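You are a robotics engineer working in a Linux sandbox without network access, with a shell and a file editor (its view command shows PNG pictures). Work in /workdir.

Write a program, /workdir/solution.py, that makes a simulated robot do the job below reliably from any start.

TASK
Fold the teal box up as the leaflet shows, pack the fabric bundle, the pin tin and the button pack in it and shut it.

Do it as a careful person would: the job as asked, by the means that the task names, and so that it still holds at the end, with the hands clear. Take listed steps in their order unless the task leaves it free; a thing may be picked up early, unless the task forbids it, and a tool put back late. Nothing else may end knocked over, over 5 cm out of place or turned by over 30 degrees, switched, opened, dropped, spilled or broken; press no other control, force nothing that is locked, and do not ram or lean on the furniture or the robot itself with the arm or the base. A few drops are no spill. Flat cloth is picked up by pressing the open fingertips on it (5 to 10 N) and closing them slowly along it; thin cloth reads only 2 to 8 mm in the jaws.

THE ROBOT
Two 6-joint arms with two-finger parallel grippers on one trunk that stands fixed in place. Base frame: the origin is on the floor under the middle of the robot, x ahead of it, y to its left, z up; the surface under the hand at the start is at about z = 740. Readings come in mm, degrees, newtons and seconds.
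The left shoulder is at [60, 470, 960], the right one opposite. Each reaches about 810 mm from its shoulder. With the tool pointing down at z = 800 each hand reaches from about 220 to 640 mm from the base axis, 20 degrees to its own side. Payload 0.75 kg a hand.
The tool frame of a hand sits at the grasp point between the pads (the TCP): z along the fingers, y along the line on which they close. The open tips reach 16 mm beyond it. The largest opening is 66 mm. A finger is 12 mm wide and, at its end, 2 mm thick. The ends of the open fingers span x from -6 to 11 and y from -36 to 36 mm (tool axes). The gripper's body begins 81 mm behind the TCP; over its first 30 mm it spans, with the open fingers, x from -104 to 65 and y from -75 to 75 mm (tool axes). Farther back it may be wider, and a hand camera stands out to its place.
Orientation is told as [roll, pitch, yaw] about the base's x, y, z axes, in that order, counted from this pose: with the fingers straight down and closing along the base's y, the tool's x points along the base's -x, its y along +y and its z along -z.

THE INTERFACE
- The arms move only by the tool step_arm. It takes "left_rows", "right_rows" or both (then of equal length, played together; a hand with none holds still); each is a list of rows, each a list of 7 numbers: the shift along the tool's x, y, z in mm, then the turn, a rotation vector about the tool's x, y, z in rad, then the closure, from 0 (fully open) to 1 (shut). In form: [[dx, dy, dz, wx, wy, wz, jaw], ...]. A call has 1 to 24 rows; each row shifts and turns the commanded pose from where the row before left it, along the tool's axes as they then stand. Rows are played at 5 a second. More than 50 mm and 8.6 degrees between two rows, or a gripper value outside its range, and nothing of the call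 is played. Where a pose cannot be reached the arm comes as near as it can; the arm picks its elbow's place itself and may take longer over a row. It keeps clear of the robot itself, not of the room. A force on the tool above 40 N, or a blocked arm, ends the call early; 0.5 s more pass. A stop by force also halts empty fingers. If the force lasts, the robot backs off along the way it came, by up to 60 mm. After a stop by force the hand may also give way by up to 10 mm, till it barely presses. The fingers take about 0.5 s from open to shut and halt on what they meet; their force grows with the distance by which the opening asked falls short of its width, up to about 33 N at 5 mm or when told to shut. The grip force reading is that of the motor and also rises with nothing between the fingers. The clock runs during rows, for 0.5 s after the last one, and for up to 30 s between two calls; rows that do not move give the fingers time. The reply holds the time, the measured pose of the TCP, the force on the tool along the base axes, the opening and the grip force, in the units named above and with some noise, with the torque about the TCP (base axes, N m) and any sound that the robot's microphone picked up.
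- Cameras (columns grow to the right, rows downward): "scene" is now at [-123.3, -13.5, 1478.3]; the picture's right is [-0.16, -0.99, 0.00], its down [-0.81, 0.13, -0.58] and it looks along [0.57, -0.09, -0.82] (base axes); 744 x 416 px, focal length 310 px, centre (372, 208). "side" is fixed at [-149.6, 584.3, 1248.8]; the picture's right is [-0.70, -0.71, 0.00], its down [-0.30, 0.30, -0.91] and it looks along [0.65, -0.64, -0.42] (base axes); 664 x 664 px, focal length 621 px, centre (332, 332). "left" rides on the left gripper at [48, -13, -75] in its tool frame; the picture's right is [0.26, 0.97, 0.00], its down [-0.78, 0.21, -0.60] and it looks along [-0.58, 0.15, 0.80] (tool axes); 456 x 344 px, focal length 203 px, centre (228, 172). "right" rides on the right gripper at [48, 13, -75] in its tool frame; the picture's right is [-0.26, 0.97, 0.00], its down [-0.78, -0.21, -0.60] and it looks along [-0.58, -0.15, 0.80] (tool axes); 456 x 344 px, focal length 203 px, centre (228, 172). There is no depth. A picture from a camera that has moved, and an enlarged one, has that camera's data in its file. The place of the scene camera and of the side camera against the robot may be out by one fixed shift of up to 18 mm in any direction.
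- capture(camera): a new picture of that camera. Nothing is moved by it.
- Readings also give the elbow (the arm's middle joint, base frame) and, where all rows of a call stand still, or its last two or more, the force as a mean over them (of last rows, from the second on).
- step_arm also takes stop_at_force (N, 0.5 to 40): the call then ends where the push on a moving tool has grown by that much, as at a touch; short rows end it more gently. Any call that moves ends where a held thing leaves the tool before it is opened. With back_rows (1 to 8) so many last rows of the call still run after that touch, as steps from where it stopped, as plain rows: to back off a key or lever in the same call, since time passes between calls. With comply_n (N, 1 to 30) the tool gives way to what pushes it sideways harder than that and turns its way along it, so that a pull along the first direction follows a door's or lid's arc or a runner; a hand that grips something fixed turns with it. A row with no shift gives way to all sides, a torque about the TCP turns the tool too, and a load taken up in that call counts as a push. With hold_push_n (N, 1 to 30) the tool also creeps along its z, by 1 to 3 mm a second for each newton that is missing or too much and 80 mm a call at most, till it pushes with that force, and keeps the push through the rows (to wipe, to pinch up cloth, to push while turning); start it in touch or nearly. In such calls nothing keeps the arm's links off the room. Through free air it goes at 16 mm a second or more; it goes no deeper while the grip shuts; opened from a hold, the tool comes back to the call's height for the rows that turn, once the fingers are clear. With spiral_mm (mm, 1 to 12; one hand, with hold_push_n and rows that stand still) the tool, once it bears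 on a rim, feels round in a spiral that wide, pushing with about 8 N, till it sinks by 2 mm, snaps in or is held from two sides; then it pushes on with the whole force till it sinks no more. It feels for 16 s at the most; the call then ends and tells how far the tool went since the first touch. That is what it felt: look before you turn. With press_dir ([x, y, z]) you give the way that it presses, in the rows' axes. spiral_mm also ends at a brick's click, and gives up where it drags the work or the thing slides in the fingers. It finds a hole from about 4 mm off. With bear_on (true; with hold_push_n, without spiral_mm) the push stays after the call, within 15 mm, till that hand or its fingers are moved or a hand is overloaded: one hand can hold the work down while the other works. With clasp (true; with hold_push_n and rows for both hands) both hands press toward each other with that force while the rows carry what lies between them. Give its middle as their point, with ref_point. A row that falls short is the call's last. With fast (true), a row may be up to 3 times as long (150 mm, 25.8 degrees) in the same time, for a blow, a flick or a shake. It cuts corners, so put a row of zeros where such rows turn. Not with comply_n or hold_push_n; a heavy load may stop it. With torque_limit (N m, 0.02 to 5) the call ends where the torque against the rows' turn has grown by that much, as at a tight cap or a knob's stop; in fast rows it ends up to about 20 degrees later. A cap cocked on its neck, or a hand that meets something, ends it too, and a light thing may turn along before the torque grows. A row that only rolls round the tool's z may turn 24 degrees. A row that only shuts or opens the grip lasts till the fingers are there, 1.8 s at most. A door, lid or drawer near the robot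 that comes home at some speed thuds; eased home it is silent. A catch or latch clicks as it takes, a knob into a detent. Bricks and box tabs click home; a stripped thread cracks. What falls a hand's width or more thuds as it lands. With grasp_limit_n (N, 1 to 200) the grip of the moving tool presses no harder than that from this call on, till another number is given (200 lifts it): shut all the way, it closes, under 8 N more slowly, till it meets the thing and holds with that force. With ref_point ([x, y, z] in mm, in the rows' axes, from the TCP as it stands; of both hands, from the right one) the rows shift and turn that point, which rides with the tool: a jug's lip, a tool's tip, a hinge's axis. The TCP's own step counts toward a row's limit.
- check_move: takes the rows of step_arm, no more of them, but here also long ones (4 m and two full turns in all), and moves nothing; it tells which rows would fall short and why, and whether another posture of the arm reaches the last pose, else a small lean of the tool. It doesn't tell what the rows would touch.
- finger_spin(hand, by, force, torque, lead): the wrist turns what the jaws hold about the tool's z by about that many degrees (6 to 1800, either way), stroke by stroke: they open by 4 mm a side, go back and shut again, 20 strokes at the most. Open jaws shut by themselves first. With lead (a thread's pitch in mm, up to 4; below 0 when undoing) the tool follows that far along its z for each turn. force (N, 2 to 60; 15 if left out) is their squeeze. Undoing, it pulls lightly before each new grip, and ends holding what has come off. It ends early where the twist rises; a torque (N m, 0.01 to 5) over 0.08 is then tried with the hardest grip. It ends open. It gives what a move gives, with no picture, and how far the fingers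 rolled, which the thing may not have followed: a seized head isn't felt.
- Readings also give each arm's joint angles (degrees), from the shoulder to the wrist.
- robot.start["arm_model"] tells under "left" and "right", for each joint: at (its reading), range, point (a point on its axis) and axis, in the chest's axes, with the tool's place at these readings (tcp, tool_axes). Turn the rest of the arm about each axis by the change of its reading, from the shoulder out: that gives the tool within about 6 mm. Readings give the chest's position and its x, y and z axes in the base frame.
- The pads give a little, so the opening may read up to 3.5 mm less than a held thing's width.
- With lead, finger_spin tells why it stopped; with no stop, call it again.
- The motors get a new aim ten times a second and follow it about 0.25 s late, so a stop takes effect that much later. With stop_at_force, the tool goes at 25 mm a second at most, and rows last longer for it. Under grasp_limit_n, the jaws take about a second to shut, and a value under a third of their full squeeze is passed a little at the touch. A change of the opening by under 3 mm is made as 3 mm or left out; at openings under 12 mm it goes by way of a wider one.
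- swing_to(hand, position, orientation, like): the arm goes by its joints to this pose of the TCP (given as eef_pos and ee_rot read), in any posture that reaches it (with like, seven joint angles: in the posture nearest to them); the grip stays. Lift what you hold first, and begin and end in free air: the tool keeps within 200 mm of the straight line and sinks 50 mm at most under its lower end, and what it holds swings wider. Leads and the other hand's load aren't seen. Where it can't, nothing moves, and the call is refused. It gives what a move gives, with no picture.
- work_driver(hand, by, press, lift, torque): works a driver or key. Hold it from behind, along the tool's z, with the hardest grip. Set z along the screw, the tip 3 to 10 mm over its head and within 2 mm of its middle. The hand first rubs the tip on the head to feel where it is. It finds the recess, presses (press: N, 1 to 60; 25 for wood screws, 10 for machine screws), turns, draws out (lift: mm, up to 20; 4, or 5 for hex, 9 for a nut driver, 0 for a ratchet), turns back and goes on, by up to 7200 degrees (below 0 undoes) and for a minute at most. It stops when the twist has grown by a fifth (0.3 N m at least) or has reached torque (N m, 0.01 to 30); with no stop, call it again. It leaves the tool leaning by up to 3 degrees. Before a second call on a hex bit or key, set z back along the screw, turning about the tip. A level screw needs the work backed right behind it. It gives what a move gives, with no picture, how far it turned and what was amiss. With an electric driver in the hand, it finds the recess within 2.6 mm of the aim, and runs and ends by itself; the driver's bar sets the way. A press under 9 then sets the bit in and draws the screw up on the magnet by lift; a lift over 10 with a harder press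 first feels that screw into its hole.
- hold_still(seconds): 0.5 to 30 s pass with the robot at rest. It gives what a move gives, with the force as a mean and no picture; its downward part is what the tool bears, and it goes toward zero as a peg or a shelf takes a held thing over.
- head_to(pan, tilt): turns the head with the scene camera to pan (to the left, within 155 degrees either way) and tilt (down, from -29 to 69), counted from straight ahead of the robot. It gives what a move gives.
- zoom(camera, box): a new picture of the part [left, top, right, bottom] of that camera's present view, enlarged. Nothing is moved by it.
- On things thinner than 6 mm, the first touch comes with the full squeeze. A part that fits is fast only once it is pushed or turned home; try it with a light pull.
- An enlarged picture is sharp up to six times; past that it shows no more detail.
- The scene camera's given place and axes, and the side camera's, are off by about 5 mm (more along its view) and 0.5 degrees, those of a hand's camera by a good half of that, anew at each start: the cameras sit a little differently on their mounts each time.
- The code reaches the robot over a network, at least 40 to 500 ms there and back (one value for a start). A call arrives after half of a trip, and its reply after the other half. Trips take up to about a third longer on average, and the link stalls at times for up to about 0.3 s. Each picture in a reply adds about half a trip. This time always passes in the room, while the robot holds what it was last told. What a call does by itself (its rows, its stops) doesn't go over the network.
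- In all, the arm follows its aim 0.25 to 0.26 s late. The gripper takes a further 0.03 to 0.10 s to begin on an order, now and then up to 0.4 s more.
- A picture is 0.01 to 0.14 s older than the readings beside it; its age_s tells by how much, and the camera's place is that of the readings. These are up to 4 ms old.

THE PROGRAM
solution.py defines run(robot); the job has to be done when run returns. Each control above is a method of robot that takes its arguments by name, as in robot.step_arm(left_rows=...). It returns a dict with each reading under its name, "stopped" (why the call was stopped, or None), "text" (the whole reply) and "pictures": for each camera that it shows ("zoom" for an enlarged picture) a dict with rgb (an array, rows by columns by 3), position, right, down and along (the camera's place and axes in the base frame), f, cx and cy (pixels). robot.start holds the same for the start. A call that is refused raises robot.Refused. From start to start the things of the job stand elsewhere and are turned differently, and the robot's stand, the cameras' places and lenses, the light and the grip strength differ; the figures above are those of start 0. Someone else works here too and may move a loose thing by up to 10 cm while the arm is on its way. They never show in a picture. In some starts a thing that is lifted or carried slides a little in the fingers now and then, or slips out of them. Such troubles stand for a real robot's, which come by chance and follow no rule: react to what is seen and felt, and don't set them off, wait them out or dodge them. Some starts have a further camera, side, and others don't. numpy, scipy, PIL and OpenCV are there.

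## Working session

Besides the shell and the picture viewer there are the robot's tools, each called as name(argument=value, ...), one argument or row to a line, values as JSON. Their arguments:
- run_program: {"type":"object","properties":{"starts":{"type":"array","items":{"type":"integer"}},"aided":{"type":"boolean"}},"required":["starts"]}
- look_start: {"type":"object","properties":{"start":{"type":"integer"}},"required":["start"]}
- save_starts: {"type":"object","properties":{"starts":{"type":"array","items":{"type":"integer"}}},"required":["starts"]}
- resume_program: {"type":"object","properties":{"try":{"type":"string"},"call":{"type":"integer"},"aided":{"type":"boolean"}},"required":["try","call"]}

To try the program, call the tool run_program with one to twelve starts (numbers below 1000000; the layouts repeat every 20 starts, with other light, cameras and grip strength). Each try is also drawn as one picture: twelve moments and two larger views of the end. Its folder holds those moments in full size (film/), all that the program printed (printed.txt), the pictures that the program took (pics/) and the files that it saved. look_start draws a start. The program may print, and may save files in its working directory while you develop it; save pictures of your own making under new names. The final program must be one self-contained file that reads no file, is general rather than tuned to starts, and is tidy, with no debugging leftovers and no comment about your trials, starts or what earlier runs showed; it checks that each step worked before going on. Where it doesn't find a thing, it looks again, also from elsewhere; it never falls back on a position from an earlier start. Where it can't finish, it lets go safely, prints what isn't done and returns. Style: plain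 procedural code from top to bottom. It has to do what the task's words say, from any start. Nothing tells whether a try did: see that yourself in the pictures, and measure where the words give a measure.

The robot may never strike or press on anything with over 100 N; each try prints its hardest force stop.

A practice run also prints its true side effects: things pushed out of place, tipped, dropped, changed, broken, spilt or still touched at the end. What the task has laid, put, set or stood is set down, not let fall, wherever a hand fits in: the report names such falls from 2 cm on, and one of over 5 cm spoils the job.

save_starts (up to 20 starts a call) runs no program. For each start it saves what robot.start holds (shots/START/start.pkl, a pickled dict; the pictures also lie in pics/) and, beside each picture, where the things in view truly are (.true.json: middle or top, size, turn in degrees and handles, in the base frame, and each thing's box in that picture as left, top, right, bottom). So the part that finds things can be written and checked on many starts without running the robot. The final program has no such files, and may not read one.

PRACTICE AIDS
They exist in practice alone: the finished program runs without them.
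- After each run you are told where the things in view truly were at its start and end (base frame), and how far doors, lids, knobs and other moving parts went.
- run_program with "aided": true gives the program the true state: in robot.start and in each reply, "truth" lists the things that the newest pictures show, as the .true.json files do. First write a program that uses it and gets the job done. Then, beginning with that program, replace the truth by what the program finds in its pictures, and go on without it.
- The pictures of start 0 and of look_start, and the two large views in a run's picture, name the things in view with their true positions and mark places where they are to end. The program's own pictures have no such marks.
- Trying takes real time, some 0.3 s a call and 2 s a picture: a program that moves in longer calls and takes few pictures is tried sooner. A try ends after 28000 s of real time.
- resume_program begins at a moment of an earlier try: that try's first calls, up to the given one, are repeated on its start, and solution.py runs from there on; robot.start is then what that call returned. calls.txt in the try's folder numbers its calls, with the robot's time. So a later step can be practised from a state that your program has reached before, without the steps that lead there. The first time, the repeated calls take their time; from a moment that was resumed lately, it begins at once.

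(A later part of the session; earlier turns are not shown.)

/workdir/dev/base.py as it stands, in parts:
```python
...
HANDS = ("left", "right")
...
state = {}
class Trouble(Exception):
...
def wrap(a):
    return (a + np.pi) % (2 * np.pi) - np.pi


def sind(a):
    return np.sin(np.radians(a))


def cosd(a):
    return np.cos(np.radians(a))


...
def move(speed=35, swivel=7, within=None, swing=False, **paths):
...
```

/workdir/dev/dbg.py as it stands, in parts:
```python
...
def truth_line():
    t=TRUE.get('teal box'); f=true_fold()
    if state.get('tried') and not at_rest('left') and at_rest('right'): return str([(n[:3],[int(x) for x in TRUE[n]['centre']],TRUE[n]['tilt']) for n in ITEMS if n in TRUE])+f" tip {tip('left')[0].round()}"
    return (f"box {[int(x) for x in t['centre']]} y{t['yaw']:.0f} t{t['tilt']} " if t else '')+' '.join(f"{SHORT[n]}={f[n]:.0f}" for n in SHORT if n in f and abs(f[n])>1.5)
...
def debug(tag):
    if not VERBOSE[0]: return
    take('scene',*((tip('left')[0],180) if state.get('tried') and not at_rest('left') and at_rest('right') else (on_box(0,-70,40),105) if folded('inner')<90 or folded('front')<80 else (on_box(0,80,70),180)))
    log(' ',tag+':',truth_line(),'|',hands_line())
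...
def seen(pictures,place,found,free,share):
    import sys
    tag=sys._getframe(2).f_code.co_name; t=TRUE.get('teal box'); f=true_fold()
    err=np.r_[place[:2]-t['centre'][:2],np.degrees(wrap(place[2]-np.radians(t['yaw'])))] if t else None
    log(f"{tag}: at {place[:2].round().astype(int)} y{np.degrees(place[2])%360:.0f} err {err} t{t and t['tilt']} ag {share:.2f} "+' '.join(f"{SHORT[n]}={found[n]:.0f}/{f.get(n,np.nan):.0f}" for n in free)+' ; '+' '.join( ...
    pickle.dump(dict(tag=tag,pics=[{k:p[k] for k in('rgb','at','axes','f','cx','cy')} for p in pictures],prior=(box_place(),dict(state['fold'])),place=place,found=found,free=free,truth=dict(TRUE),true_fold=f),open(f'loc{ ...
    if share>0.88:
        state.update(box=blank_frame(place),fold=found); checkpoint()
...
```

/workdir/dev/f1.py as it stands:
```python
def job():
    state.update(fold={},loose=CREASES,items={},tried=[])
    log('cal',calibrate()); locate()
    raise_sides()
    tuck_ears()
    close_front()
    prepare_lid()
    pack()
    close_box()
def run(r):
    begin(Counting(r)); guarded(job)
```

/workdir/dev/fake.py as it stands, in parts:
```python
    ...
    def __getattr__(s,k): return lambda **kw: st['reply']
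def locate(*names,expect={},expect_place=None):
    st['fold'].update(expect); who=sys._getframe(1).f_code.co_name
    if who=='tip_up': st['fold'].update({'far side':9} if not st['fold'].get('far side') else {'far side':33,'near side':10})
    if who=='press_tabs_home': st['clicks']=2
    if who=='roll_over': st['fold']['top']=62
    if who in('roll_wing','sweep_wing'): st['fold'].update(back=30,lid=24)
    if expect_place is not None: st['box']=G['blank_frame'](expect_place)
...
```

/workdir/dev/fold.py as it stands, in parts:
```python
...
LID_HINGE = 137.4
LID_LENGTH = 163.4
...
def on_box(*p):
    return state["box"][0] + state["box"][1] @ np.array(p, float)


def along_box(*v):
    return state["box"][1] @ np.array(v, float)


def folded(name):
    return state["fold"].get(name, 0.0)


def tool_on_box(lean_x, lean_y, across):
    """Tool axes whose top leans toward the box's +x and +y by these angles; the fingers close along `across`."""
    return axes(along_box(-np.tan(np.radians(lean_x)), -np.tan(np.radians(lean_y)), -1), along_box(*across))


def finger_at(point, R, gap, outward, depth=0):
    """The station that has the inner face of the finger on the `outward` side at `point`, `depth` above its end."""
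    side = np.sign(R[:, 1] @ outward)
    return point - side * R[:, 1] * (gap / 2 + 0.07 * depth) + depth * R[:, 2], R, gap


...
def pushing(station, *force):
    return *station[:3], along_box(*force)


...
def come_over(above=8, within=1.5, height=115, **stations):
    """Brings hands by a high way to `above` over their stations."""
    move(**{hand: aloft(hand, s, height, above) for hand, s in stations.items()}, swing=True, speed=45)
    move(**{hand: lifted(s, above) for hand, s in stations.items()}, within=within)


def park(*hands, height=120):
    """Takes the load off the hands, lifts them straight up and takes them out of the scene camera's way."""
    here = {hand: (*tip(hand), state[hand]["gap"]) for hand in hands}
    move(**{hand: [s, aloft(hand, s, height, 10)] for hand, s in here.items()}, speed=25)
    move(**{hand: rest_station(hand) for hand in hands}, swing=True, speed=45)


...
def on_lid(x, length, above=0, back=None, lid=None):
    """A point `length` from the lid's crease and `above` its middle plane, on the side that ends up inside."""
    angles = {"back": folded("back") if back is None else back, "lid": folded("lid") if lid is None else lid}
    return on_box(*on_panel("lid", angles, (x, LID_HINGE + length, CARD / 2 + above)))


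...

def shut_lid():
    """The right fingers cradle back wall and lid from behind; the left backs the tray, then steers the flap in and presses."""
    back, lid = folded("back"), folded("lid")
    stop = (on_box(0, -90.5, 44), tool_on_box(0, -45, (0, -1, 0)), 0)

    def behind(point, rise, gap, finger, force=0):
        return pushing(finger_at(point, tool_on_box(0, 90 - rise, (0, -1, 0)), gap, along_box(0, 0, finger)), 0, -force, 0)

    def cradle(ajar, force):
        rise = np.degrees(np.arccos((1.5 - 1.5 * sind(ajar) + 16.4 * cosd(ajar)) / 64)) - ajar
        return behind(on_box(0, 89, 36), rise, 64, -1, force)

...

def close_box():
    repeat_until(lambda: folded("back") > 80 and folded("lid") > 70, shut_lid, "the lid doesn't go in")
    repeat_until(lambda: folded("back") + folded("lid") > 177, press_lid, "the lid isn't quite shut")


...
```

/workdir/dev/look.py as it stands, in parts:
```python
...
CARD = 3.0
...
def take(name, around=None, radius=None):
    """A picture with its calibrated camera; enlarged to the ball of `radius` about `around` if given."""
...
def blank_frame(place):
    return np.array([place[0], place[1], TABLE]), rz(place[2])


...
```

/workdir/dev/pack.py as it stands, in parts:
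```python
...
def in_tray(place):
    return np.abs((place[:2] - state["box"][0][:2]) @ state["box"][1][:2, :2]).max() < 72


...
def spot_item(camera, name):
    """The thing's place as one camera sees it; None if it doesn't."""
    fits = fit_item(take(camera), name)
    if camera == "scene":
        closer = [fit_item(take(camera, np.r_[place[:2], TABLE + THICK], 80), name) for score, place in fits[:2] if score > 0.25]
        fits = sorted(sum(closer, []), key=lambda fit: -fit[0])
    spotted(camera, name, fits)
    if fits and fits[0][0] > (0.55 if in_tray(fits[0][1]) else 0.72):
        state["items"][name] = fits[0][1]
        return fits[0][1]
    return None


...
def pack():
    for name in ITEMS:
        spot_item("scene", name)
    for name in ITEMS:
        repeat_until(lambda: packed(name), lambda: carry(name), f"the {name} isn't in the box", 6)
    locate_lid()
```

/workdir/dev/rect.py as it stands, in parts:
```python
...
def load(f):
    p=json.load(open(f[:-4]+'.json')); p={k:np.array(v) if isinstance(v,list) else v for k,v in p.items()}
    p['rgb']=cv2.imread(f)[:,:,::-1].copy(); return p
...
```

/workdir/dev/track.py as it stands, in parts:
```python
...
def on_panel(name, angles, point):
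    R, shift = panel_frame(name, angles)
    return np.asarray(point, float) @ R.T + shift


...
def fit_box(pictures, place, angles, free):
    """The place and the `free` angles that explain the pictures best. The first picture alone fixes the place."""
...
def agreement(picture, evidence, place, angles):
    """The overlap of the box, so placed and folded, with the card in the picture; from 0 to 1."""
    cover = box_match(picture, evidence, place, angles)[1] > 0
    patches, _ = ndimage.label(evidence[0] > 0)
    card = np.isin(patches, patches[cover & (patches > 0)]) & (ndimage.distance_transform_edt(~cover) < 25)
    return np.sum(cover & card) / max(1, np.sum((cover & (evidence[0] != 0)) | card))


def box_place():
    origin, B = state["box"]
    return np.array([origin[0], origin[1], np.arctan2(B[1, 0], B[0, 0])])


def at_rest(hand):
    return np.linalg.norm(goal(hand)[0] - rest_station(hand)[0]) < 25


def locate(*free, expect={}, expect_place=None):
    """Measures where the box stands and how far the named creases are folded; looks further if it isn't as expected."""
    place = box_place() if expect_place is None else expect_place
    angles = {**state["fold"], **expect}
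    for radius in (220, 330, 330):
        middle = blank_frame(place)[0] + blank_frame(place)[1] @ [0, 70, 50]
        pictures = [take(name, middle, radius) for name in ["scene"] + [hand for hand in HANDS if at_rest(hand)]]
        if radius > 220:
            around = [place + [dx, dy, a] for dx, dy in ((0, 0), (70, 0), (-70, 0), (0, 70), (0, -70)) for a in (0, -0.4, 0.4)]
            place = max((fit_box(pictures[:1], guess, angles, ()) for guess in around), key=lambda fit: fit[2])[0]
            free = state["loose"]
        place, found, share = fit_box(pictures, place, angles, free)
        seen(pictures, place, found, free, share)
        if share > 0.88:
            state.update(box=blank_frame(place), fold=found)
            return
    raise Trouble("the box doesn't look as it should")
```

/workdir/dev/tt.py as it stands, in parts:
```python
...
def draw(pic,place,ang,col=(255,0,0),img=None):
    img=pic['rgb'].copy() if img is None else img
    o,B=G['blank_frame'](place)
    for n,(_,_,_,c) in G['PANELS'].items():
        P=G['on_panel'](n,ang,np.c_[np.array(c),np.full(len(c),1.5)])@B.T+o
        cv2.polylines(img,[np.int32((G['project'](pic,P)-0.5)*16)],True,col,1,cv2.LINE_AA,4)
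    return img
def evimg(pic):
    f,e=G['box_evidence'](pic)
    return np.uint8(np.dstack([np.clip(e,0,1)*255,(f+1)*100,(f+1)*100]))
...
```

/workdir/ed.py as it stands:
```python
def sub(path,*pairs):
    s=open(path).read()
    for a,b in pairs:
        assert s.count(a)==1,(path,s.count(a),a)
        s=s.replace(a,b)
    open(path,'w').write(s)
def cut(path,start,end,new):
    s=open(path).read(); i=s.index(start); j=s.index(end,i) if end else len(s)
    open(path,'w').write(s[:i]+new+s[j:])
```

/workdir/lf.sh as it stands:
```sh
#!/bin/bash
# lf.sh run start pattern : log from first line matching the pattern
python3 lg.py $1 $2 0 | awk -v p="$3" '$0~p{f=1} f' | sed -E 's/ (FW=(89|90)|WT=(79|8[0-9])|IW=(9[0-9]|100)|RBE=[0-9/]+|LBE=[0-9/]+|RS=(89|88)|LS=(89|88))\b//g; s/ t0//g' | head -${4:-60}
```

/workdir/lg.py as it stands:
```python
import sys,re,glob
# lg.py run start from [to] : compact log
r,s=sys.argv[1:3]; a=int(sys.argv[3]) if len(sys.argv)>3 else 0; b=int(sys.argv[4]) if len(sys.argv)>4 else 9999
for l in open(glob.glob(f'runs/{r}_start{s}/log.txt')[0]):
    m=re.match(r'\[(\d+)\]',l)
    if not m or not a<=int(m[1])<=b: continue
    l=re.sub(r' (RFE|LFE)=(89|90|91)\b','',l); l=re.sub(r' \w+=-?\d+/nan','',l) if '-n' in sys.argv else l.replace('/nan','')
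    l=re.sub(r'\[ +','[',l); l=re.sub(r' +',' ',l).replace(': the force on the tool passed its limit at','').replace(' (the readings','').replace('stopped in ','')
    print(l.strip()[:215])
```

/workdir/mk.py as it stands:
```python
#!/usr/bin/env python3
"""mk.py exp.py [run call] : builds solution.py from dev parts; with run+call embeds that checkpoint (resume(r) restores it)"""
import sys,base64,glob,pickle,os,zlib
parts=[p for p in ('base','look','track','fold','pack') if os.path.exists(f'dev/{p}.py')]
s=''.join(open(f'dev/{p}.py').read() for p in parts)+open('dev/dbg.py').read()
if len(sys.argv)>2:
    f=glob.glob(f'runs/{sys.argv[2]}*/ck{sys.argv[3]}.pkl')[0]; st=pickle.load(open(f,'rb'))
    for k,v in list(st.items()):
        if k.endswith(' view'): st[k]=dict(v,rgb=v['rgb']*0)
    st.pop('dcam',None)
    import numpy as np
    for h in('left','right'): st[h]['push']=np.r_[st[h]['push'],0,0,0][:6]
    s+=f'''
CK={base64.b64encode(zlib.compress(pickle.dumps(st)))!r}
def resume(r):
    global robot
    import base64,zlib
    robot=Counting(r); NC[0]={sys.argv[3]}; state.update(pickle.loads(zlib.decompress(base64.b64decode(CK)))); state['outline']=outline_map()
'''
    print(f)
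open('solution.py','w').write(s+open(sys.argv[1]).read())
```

```bash
cd /workdir && ./lf.sh 056 7 lift_lid 70| cut -c1-190; echo; ./lf.sh 056 2 cradled; echo; python3 lg.py 056 11 425; ls runs/056_start4/pics | tail -32 | grep png | tr '\n' ' '
```

```text
[528] cradled: box [399, 28, 741] y-180 BW=90 L=59 LF=68 LW=87 | l p=[-3 -94 45] e=[-3 -3 1] F=[2 -3 2] w=0.0 | r p=[-2 66 57] e=[-2 0 0] F=[0 4 -4] w=64.2
[533] flap in: box [397, 30, 741] y-179 BW=90 L=58 LF=116 LW=87 | l p=[5 -64 94] e=[5 6 -1] F=[8 -8 3] w=0.0 | r p=[-1 60 60] e=[-1 -5 3] F=[0 3 -4] w=64.2
[535] lowered: box [398, 32, 741] y-180 BW=90 L=71 LF=117 LW=87 | l p=[3 -70 59] e=[3 6 0] F=[-3 1 3] w=0.0 | r p=[-1 55 56] e=[-1 -7 4] F=[8 11 7] w=64.5
[540] pressed: box [402, 36, 741] y180 BW=89 L=88 LF=21 LW=88 | l p=[-3 -55 60] e=[-3 3 6] F=[-1 3 11] w=0.0 | r p=[-3 58 50] e=[-3 -3 0] F=[2 2 3] w=64.5
[546] press_lid: at [404 38] y180 err [2. 0.5 0.2] ag 0.87 BW=49 L=47/49 ; LF=43
[549] press_lid: at [404 38] y180 err [2.2 0.5 -0.1] ag 0.89 BW=47 L=51/49 LF=45/43 RW=91/90 LW=91 ;
[559] cradled: box [407, 43, 741] y-179 BW=81 L=57 RW=89 LW=86 | l p=[-4 -95 42] e=[-4 -4 -2] F=[4 -8 4] w=0.0 | r p=[-10 56 87] e=[-10 -9 30] F=[3 6 14] w=62.9
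[563] flap in: box [407, 43, 741] y-179 BW=82 L=59 LF=43 LW=87 | l p=[6 -64 95] e=[6 6 1] F=[8 -5 4] w=0.0 | r p=[-9 55 85] e=[-9 -10 28] F=[0 5 6] w=64.0
[565] lowered: box [407, 44, 741] y-179 BW=84 L=67 LF=49 LW=87 | l p=[3 -69 60] e=[3 7 2] F=[-4 0 3] w=0.0 | r p=[-10 49 78] e=[-10 -13 27] F=[6 11 18] w=63.2
[570] pressed: box [421, 27, 754] y179 t8 FW=91 BW=91 L=82 LF=65 LW=88 | l p=[-18 -85 48] e=[-18 -27 -6] F=[-2 -23 8] w=0.0 | r p=[-21 63 73] e=[-21 3 23] F=[2 15 23] w=64.0
[576] press_lid: at [409 8] y181 err [2.4 0.5 0.9] ag 0.89 BW=65 L=33/52 ; LF=52 LW=87
[583] stopped: row 4 (right hand) 44 N (the reading
[584] MISHAP row 4 (right hand) 44 N (the : box [417, 17, 741] y-177 BW=63 L=59 RW=89 LW=86 | l p=[-8 -98 41] e=[0 0 0] F=[0 -1 1] w=0.0 | r p=[-16 78 99] e=[0 0 0] F=[-3 -2 2] w=6
[595] repeat_until: at [420 15] y183 err [2.2 0. 0.1] ag 0.85 BW=71/52 L=26/52 LF=78/52 RW=89/89 LW=91 ;
[598] repeat_until: at [420 15] y183 err [2.3 0. 0.1] ag 0.90 BW=56/52 L=47/52 LF=60/52 RW=92/89 LW=91 ;
[598] FAILED Trouble("the lid doesn't go in")
[599] failed: box [418, 15, 741] y-177 BW=52 L=52 LF=52 RW=89 |

[427] scene fabric bundle: 0.71 [236 383] 132 0.71 [235 383] 134 true [235, 382, 749] 132 t0
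[428] left fabric bundle: 0.66 [235 380] 132 0.66 [235 380] 132 true [235, 382, 749] 132 t0
[432] scene fabric bundle: 0.71 [236 383] 132 0.71 [234 382] 133 true [235, 382, 749] 132 t0
[433] left fabric bundle: 0.56 [271 341] 131 true [235, 382, 749] 132 t0
[437] scene fabric bundle: 0.71 [235 383] 133 0.71 [235 383] 133 true [235, 382, 749] 132 t0
[438] left fabric bundle: true [235, 382, 749] 132 t0
[442] scene fabric bundle: 0.71 [234 382] 133 0.71 [235 383] 133 true [235, 382, 749] 132 t0
[443] left fabric bundle: true [235, 382, 749] 132 t0
[447] scene fabric bundle: 0.71 [236 383] 133 0.71 [234 382] 133 true [235, 382, 749] 132 t0
[448] left fabric bundle: 0.49 [237 381] 136 true [235, 382, 749] 132 t0
[448] FAILED Trouble("the fabric bundle isn't to be seen")
[449] failed: box [400, 19, 741] y-178 t0 RBE=84 BW=33 LF=67 RW=88 LW=84 | l p=[-21 -530 218] e=[2 1 -2] F=[-11 -2 2] w=65.9
655_zoom.png 656_zoom.png 657_zoom.png 658_zoom.png 659_zoom.png 660_zoom.png 661_zoom.png 662_zoom.png 663_zoom.png 664_zoom.png 665_zoom.png 666_zoom.png 667_zoom.png 668_zoom.png 669_zoom.png 670_zoom.png 
```

```bash
cd /workdir && python3 lg.py 056 7 290 | sed -E 's/ (FW=(89|90)|WT=(79|8[0-9])|IW=(9[0-9]|100)|RBE=[0-9/]+|LBE=[0-9/]+|RS=(89|88)|LS=(89|88))\b//g; s/ t0//g' | cut -c1-190; cat runs/056_start4/calls.txt | sed -n 580,596p | tr '\n' ';'; ls runs/056_start4/pics | grep png | sed -n '1p;$p'; ls runs/056_start4/pics | grep -c png
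```

```text
[290] stopped: row 6 (left hand): the held thing left the tool; the commanded pose is now the
[293] squeezed 18: box [415, -49, 743] y-164 t1 WT=70 IW=110 | l p=[-47 -84 6] e=[-3 0 0] F=[-5 7 0] w=8.5 | r p=[82 30 26] e=[-1 11 -2] F=[9 8 24] w=2.2
[299] press_tabs_home: at [415 -50] y196 err [2.3 -0.5 0. ] t1 ag 0.97 FW=91/90 WT=75/71 IW=103/109/88/88 ;
[309] press 22: box [413, -50, 743] y-164 t1 WT=77 IW=104 | l p=[-47 -84 6] e=[0 0 0] F=[-2 2 -1] w=8.5 | r p=[61 -84 58] e=[-1 -2 4] F=[3 2 7] w=2.5
[310] heard: click, click
[311] press 27: box [412, -50, 743] y-164 t1 | l p=[-46 -83 6] e=[0 1 0] F=[-1 2 0] w=8.5 | r p=[62 -83 58] e=[0 -1 4] F=[5 6 7] w=2.2
[319] press_tabs_home: at [412 -51] y196 err [1.3 0. -0.2] ag 0.96 WT=74/80 RS=90 ;
[338] tilted: box [399, 20, 770] y-178 t18 BW=-2 | l p=[0 -88 16] e=[0 -1 1] F=[4 -4 2] w=8.5
[342] down: box [399, 18, 745] y-178 t2 L=14 LF=2 | l p=[1 -87 13] e=[1 -4 -1] F=[7 -10 12] w=8.5 | r p=[1 293 71] e=[1 -2 -1] F=[-9 0 -8] w=60.0
[345] hooked: box [398, 18, 745] y-178 t2 L=35 | l p=[1 -87 13] e=[1 -4 -1] F=[7 -9 11] w=8.5 | r p=[0 216 158] e=[0 0 -1] F=[1 2 -6] w=60.0
[352] locate_lid: at [400 18] y182 err [2. 0.5 0.4] ag 0.97 BW=7 L=16/14 LF=2/1 ;
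[370] back up: box [398, 22, 741] y-177 BW=82 L=22 | l p=[-1 35 7] e=[-1 0 2] F=[2 3 25] w=64.2 | r p=[-3 53 201] e=[-3 1 3] F=[13 22 -7] w=2.0
[377] locate_lid: at [400 20] y182 err [1.5 -2.5 -1. ] ag 0.92 BW=38/36 L=15/15 LF=-3 ;
[389] locate_lid: at [400 22] y182 err [1.5 -0.5 -0.6] ag 0.92 BW=41/36 L=7/12 LF=4 RW=65 ;
[394] stopped: row 18 (right hand): the held thing left the tool; the commanded pose is now th
[396] swept: box [398, 24, 741] y-177 BW=35 L=14 RW=156 | l p=[-1 36 7] e=[0 -2 2] F=[-13 21 23] w=63.8 | r p=[43 198 128] e=[-1 1 0] F=[-10 0 -2] w=20.2
[402] locate_lid: at [399 22] y182 err [2.3 -1.5 -1. ] ag 0.93 BW=37/33 L=12/14 LF=-5 RW=89 ;
[418] locate_lid: at [398 24] y182 err [1.3 -0.5 -0.6] ag 0.93 BW=38/31 L=6/14 LF=4 LW=71 ;
[427] stopped: row 18 (right hand): the held thing left the tool; the commanded pose is now th
[429] swept: box [397, 26, 741] y-177 BW=33 L=11 LW=152 | l p=[-1 37 7] e=[1 -4 2] F=[1 6 25] w=64.2 | r p=[-43 205 120] e=[1 0 -2] F=[2 -1 -7] w=13.0
[435] locate_lid: at [398 24] y182 err [1.3 -1.5 -1. ] ag 0.93 BW=38/32 L=6/12 LF=-5 LW=93 ;
[442] flap: box [397, 27, 741] y-177 BW=28 L=16 LF=113 RW=92 LW=88 | l p=[-1 36 6] e=[0 -5 2] F=[1 4 27] w=64.5 | r p=[-1 218 152] e=[-1 -1 -2] F=[3 6 1] w=3.5
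[449] locate_lid: at [398 25] y182 err [1.3 -2. -1. ] ag 0.92 BW=37/30 L=7/14 LF=66 ;
[454] locate_lid: at [398 27] y183 err [1.9 -1. -0.4] ag 0.93 BW=36 L=7/14 LF=69/65 ; LW=88
[457] scene fabric bundle: 0.76 [249 302] 159 0.76 [249 301] 157 true [247, 299, 749] 159
[459] scene pin tin: 0.97 [351 300] 33 true [349, 299, 749] 171
[461] scene button pack: 0.95 [466 264] 74 true [464, 263, 749] 75
[465] scene fabric bundle: 0.77 [250 301] 159 0.77 [250 301] 159 true [247, 299, 749] 159
[469] locate_lid: at [398 28] y183 err [2. 0. -0.2] ag 0.94 BW=34 L=10/14 LF=66/65 ;
[470] left fabric bundle: 0.96 [247 300] 159 0.95 [247 300] 159 true [247, 299, 749] 159
[479] gripped a0 l10 r22: [('fab', [247, 299, 749], 0), ('pin', [349, 299, 749], 0), ('but', [464, 263, 749], 0)] tip [247. 300. 745.] | l p=[137 -279 5] e=[0 0 0] F=[-1 1 4] w=49.8
[489] set: [('fab', [397, -2, 752], 0), ('pin', [349, 299, 749], 0), ('but', [464, 263, 749], 0)] tip [399. -2. 748.] | l p=[1 30 8] e=[1 -1 0] F=[-1 3 10] w=49.8
[497] scene fabric bundle: 0.88 [400 -2] 3 0.88 [400 -2] 3 true [397, -2, 752] 3
[500] scene pin tin: 0.98 [351 300] 19 true [349, 299, 749] 171
[503] locate_lid: at [398 28] y183 err [2. 0. -0.2] ag 0.93 BW=32 L=12/14 LF=66/65 ;
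[504] left pin tin: 0.98 [350 300] 47 true [349, 299, 749] 171
[513] gripped a0 l0 r-12: [('fab', [397, -2, 752], 0), ('pin', [351, 301, 749], 0), ('but', [464, 263, 749], 0)] tip [352. 301. 745.] | l p=[33 -274 5] e=[-2 -1 0] F=[1 -1 3] w=50.5
[523] set: [('fab', [397, -2, 752], 0), ('pin', [420, 58, 752], 0), ('but', [464, 263, 749], 0)] tip [422. 57. 748.] | l p=[-25 -28 8] e=[0 -1 0] F=[0 1 5] w=50.5
[530] scene pin tin: 0.96 [421 59] 3 true [420, 58, 752] 127
[533] scene button pack: 0.95 [467 264] 74 true [464, 263, 749] 75
[538] locate_lid: at [398 28] y183 err [2. 0. -0.2] ag 0.93 BW=32 L=12 LF=66/65 ;
[539] left button pack: 0.97 [466 263] 75 true [464, 263, 749] 75
[547] gripped a0 l0 r-78: [('fab', [397, -2, 752], 0), ('pin', [420, 58, 752], 0), ('but', [466, 262, 749], 0)] tip [466. 261. 745.] | l p=[-80 -229 5] e=[0 2 0] F=[-3 1 4] w=39.2
[554] set: [('fab', [397, -2, 752], 0), ('pin', [420, 58, 752], 0), ('but', [357, 55, 752], 0)] tip [361. 56. 748.] | l p=[36 -30 8] e=[1 -1 0] F=[-1 0 6] w=39.2
[561] scene button pack: 0.76 [373 56] 2 true [357, 55, 752] 3
[564] locate_lid: at [398 28] y183 err [2. 0. -0.2] ag 0.93 BW=32 L=12/14 LF=66/65 ; LW=88
[576] cradled: box [396, 30, 741] y-177 BW=90 L=59 LF=65 LW=88 | l p=[-2 -92 44] e=[-2 -1 0] F=[-7 3 0] w=0.0 | r p=[-1 65 58] e=[-1 0 0] F=[1 4 -5] w=64.0
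[582] flap in: box [395, 32, 741] y-177 BW=90 L=59 LF=113 LW=88 | l p=[5 -65 95] e=[5 4 1] F=[7 -9 4] w=0.0 | r p=[1 59 62] e=[1 -6 4] F=[-1 2 -5] w=64.2
[584] lowered: box [395, 33, 741] y-177 BW=90 L=71 LF=112 LW=88 | l p=[3 -72 58] e=[3 4 -1] F=[0 0 1] w=0.0 | r p=[1 55 56] e=[1 -6 4] F=[10 13 7] w=64.0
[589] pressed: box [406, 22, 741] y-178 BW=87 L=86 LF=100 LW=88 | l p=[-7 -68 52] e=[-7 -10 -2] F=[-4 -4 5] w=0.0 | r p=[-8 66 49] e=[-8 6 -1] F=[2 8 6] w=64.8
[595] press_lid: at [404 16] y182 err [2.4 1. 0.2] ag 0.94 BW=86 L=87/85 ;
[598] pressed: [('fab', [403, -14, 752], 0), ('pin', [427, 45, 752], 0), ('but', [363, 43, 752], 0)] tip [402. 74. 794.] | l p=[0 -58 54] e=[0 0 0] F=[-2 3 4] w=0.0
[603] press_lid: at [404 16] y182 err [2.4 1. 0.4] ag 0.93 BW=86 L=95/92 ;
580 1169.1 s step_arm;581 1169.4 s zoom;582 1171.1 s step_arm;583 1172.4 s step_arm;584 1173.5 s step_arm;585 1176.4 s step_arm;586 1176.6 s zoom;587 1179.5 s step_arm;588 1179.7 s zoom;589 1181.6 s step_arm;590 1183.1 s step_arm;591 1184.2 s step_arm;592 1187.2 s step_arm;593 1187.4 s zoom;594 1188.9 s step_arm;595 1190.7 s step_arm;596 1194.0 s step_arm;000_left.png
670_zoom.png
172
```

```bash
cd /workdir && cat > dev/te.py <<'EOF'
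"""te.py loc.. : scene picture with found overlay + evidence"""
import sys,pickle,numpy as np,cv2
sys.path.insert(0,'/workdir/dev'); from tt import *
ims=[]
for f in sys.argv[1:]:
    d=pickle.load(open(f,'rb')); p=d['pics'][0]
    ims.append(np.hstack([draw(p,d['place'],d['found']),evimg(p)]))
cv2.imwrite('/tmp/te.png',np.vstack(ims)[...,::-1])
EOF
python3 dev/te.py runs/056_start4/loc599.pkl runs/056_start7/loc603.pkl
```

```text
(no output)
```

View /tmp/te.png

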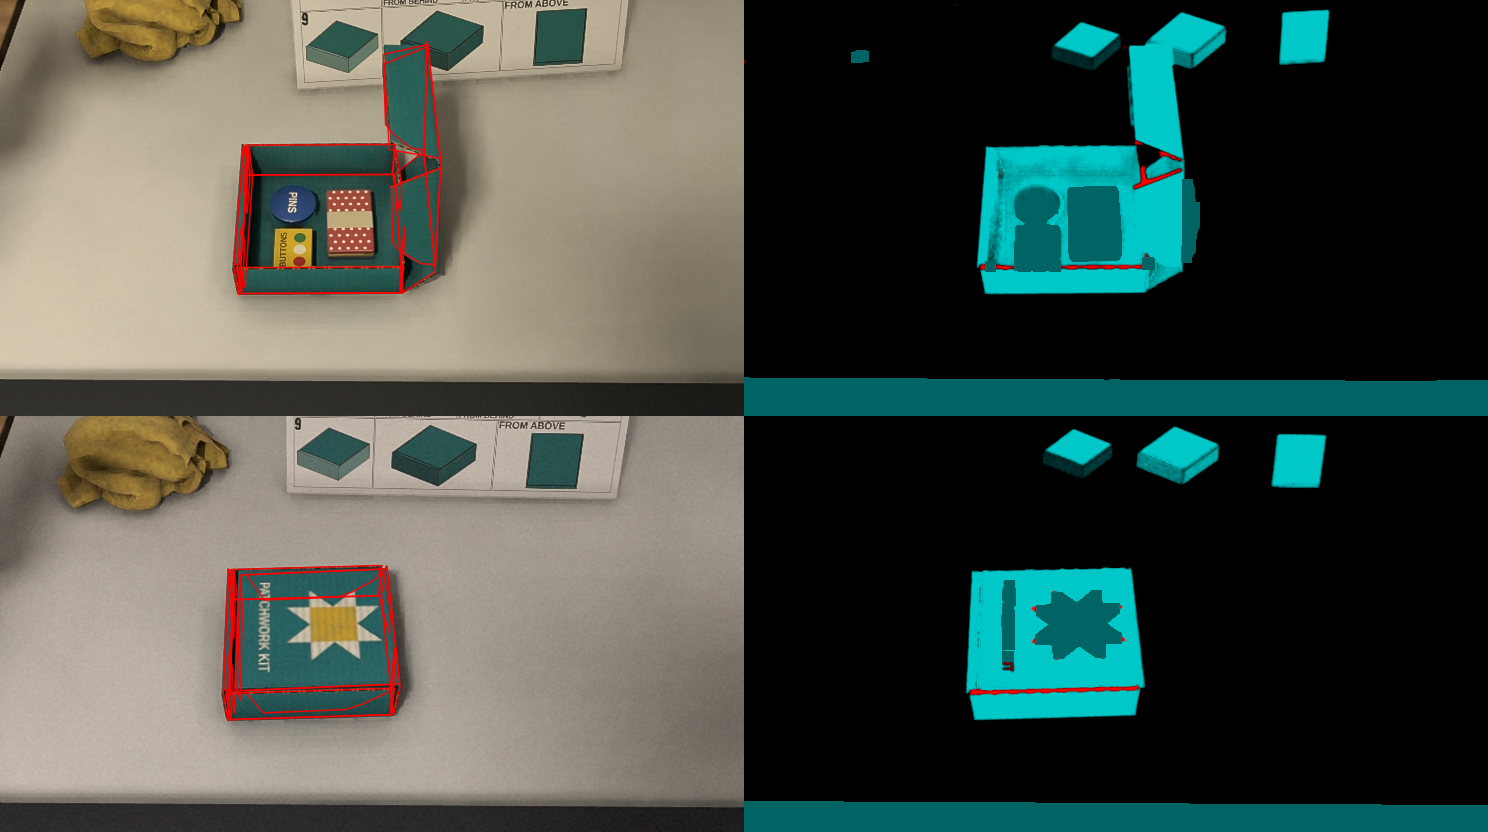

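```bash
cd /workdir && cat > /tmp/p4.py <<'EOF'
from ed import sub,cut
cut('dev/fold.py','def shut_lid','def close_box','''def cradle(ajar, force, back_off=0):
    """The lower right finger behind the upright back wall, the upper one on the lid, which is `ajar` degrees open."""
    rise = np.degrees(np.arccos((1.5 - 1.5 * sind(ajar) + 16.4 * cosd(ajar)) / 64)) - ajar
    return behind(on_box(0, 89 + back_off, 36), rise, 64, -1, force)


def behind(point, rise, gap, finger, force=0):
    return pushing(finger_at(point, tool_on_box(0, 90 - rise, (0, -1, 0)), gap, along_box(0, 0, finger)), 0, -force, 0)


def cradle_lid():
    """Pushes the back wall upright and the lid over the tray, while the left fingers keep the tray from sliding."""
    back, lid = folded("back"), folded("lid")
    R = tool_on_box(0, -45, (0, -1, 0))
    come_over(0, 3, 95, left=(on_box(0, -105, 44), R, 0))
    move(left=(on_box(0, -90.5, 44), R, 0), speed=10, within=1)
    first = behind(on_lid(0, 75, -14), 18, 14, 1) if lid < 30 else cradle(55, 0, 75)
    move(right=(first[0] + along_box(0, 130, 60), *first[1:3]), swing=True)
    move(right=[(first[0] + along_box(0, 70, 0), *first[1:3]), first], within=3)
    steps = zip(np.linspace(back, 90, 4)[1:3], (66, 58), (20, 22), (44, 64))
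    if lid < 30:
        move(right=[behind(on_lid(0, length, -2.5, b, lid + 2), rise, gap, 1, 0.4) for b, length, rise, gap in steps], speed=7)
    move(right=[cradle(ajar, 0.8) for ajar in np.linspace(60 if lid < 30 else 50, 28, 4)], speed=6, swivel=3)
    debug("cradled")
    move(right=cradle(28, 0.3), left=[(on_box(0, -120, 70), R, 0), (on_box(0, -135, 130), R, 0)])


def shut_lid():
    """One left finger pushes the flap in; the other leads the lid down, and goes on alone once the flap is behind the wall."""
    def on_flap(ajar, angle, lean, force=0, out=0):
        point = on_panel("flap", {"back": 90, "lid": 90 - ajar, "flap": angle}, (0, LID_HINGE + LID_LENGTH + 22, -out))
        return pushing(finger_at(on_box(*point), tool_on_box(0, -lean, (0, -1, 0)), 38, along_box(0, -1, 0)), 0, force * cosd(20), -force * sind(20))

    cradle_lid()
    flap = folded("flap")
    move(left=on_flap(31, flap, 30, out=14), within=1.5)
    move(right=[cradle(28, 0.3), cradle(28, 1.5), cradle(28, 2), cradle(28, 2)],
         left=[on_flap(31, flap, 30), on_flap(31, flap + 7, 30, 1.5), on_flap(30, 90, 25, 2), on_flap(28, 102, 14, 2)], speed=4, swivel=3)
    debug("flap in")
    move(left=[on_flap(22, 102, 15, 2), on_flap(16, 100, 21, 2), on_flap(11, 98, 26, 2)], speed=4, swivel=3)
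    debug("lowered")
    move(right=cradle(28, 0.8), left=[on_shut_lid(9, 10, 40), on_shut_lid(6, -8, 44), pushing(on_shut_lid(0, -8, 44), 0, 0, -4)], speed=4, swivel=4)
    debug("pressed")
    move(right=cradle(28, 0, 50))
    park(*HANDS)
    locate("back", "lid", expect={"back": 88, "lid": 92, "flap": 88})


def on_shut_lid(ajar, lean, gap):
    return finger_at(on_lid(0, 130, -CARD / 2, 90, 90 - ajar), tool_on_box(0, -lean, (0, -1, 0)), gap, along_box(0, 1, 0))


def press_lid():
    come_over(0, 2, 120, left=on_shut_lid(25, 20, 0))
    move(left=[on_shut_lid(10, 20, 0), pushing(on_shut_lid(0, 20, 0), 0, 0, -6)], speed=5)
    debug("pressed")
    park("left")
    locate("back", "lid", expect={"back": 88, "lid": 92})


''')
cut('dev/track.py','def locate(',None,'''def locate(*free, expect={}, expect_place=None):
    """Measures where the box stands and how far the named creases are folded; looks further if it isn't as expected."""
    place = box_place() if expect_place is None else expect_place
    angles = {**state["fold"], **expect}
    middle = blank_frame(place)[0] + blank_frame(place)[1] @ [0, 70, 50]
    for attempt in range(4):
        pictures = [take(name, middle, 330 if attempt else 220) for name in ["scene"] + [hand for hand in HANDS if at_rest(hand)]]
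        guess = place
        if attempt > 1:
            around = [place + [dx, dy, a] for dx in (-70, 0, 70) for dy in (-70, 0, 70) for a in (0, -0.4, 0.4)]
            fits = [fit_box(pictures[:1], start, angles, ()) for start in around]
            guess = max(fits, key=lambda fit: fit[2] - 0.2 * abs(wrap(fit[0][2] - place[2])))[0]
        found_place, found, share = fit_box(pictures, guess, angles, state["loose"] if attempt else free)
        seen(pictures, found_place, found, state["loose"] if attempt else free, share)
        if share > 0.86:
            state.update(box=blank_frame(found_place), fold=found)
            return
    raise Trouble("the box doesn't look as it should")
''')
sub('dev/track.py',("distance_transform_edt(~cover) < 25","distance_transform_edt(~cover) < 12"))
sub('dev/dbg.py',("share>0.88","share>0.86"),("if state.get('tried') and not at_rest('left') and at_rest('right'): return","if state.get('packing') and not at_rest('left'): return"),
("if state.get('tried') and not at_rest('left') and at_rest('right') else","if state.get('packing') else"))
sub('dev/pack.py',("fits[0][0] > (0.55 if in_tray(fits[0][1]) else 0.72)","fits[0][0] > 0.55"))
sub('dev/f1.py',("    pack()\n","    state['packing']=1; pack(); state['packing']=0\n"))
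EOF
python3 /tmp/p4.py && python3 mk.py dev/f1.py && python3 dev/fake.py -v | tail -17 | cut -c1-200; python3 dev/tr.py runs/056_start4/loc{599,605}.pkl runs/056_start9/loc642.pkl runs/056_start2/loc{546,595}.pkl; python3 lg.py 056 4 560 585 | cut -c1-120
```

```text
  prepare_lid:1394 park:947 n24 apart359 | l q4>46 reach507 plat147 dq8 body159 box83 q=[-13  -5 112   0  73  67]
  cradle_lid:1414 come_over:939 n9 apart504 | l q4>39 reach387 plat145 dq8 body111 box45 q=[-31  25 111 -71  39  24]
  cradle_lid:1414 come_over:940 n3 apart510 | l q4>37 reach386 plat151 dq6 body60 box999 q=[-31  33 111 -80  37  35]
  shut_lid:1433 cradle_lid:1415 n3 apart504 | l q4>36 reach394 plat151 dq1 body60 box999 q=[-32  34 109 -80  36  33]
  shut_lid:1433 cradle_lid:1417 n10 apart414 | r q4>73 reach376 plat138 dq7 body96 box89 q=[ -6  29 118  74  79 -56]
  shut_lid:1433 cradle_lid:1418 n7 apart274 | r q4>68 reach374 plat160 dq4 body36 box999 q=[ 15  40 114  93  68 -62]
  shut_lid:1433 cradle_lid:1421 n11 apart203 | r q4>59 reach394 plat159 dq1 body38 box999 q=[ 25  39 109  98  59 -56]
  shut_lid:1433 cradle_lid:1422 n16 apart133 | r q4>37 reach444 plat152 dq7 body33 box999 q=[ 38  37  96  63  37 -13]
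  shut_lid:1433 cradle_lid:1424 n4 apart145 | r q4>37 reach444 plat162 dq0 body80 box999 q=[ 38  37  96  63  37 -13] | l q4>38 reach386 plat150 dq6 body73 box999 q=[-27  19 114 -65  43  19]
  repeat_until:991 shut_lid:1435 n4 apart105 | l q4>41 reach452 plat151 dq15 body161 box999 q=[-40  24  94 -31  46 -23]
  repeat_until:991 shut_lid:1436 n12 apart75 | r q4>37 reach444 plat162 dq0 body80 box999 q=[ 38  37  96  63  37 -13] | l q4>44 reach500 plat153 dq4 body180 box999 q=[-46  33  79 -11  57 -43]
  repeat_until:991 shut_lid:1439 n13 apart75 | l q4>39 reach499 plat154 dq3 body124 box999 q=[-42  32  94 -30  39 -22]
  repeat_until:991 shut_lid:1441 n13 apart35 | r q4>37 reach444 plat162 dq0 body80 box999 q=[ 38  37  96  63  37 -13] | l q4>42 reach544 plat154 dq7 body132 box999 q=[-51  47  64   5  75 -54]
  repeat_until:991 shut_lid:1443 n2 apart59 | r q4>38 reach429 plat163 dq4 body80 box999 q=[ 33  33 104  66  39 -21]
  shut_lid:1444 park:946 n5 apart83 | l q4>75 reach551 plat155 dq3 body138 box999 q=[-51  43  59   5  84 -54] | r q4>39 reach420 plat163 dq4 body80 box999 q=[ 33  25 103  57  43  -9]
! shut_lid:1444 park:947 n16 apart119 | l q4>73 reach544 plat148 dq8 body213 box76 q=[-13  -5 112   0  73  67] | r q4>45 reach417 plat148 dq4 body151 box1 q=[  1  -7 114   0  73 -79]
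calls, seconds [197, 528.7999999999996]
056_start4/loc599.pkl press_lid 4s [ 0.1 -1.5 -0.6] 0.89 BW=49 L=48/46
056_start4/loc605.pkl press_lid 7s [-0.1 -2.5 -0.3] 0.87 BW=48 L=48/46 LF=67/69 RBE=84 RW=91/86 LBE=87 LW=92
056_start9/loc642.pkl press_lid 6s [1.5 0.5 0.2] 0.90 BW=49 L=45/44
056_start2/loc546.pkl press_lid 5s [2.  0.  0.2] 0.88 BW=50 L=47/49
056_start2/loc595.pkl repeat_until 5s [2.2 0.5 0.1] 0.91 BW=54/52 L=48/52 LF=70/52 RBE=86 RW=89/89 LBE=86 LW=88
[564] scene button pack: 0.77 [367 55] 1 true [356, 55, 752] 1 t0
[567] locate_lid: at [394 26] y181 err [-0.2 -1. -0.6] t0 ag 0.92 BW=38 L=12/13 LF=65/67 RBE=84 LBE=85 ;
[581] cradled: box [396, 29, 741] y-178 t0 RBE=90 LBE=90 FW=90 WT=81 IW=98 BW=90 L=58 LF=67 LW=90 | l p=[0 -91 45] e=[0 
```

```bash
cd /workdir && python3 - <<'EOF'
from ed import sub
sub('dev/fold.py',("left=[on_shut_lid(9, 10, 40), on_shut_lid(6, -8, 44), pushing(on_shut_lid(0, -8, 44), 0, 0, -4)]","left=[on_shut_lid(10, 12, 40), on_shut_lid(10, 12, 60), pushing(on_shut_lid(0, 12, 60), 0, 0, -4)]"))
EOF
python3 mk.py dev/f1.py && python3 dev/fake.py -v | tail -5 | cut -c1-60; python3 mk.py dev/f1.py
```

```text
  repeat_until:991 shut_lid:1441 n13 apart74 | r q4>37 reach
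  repeat_until:991 shut_lid:1443 n2 apart99 | r q4>38 reach4
  shut_lid:1444 park:946 n5 apart123 | l q4>48 reach489 plat
! shut_lid:1444 park:947 n14 apart167 | l q4>59 reach482 pla
calls, seconds [197, 528.3999999999996]
```

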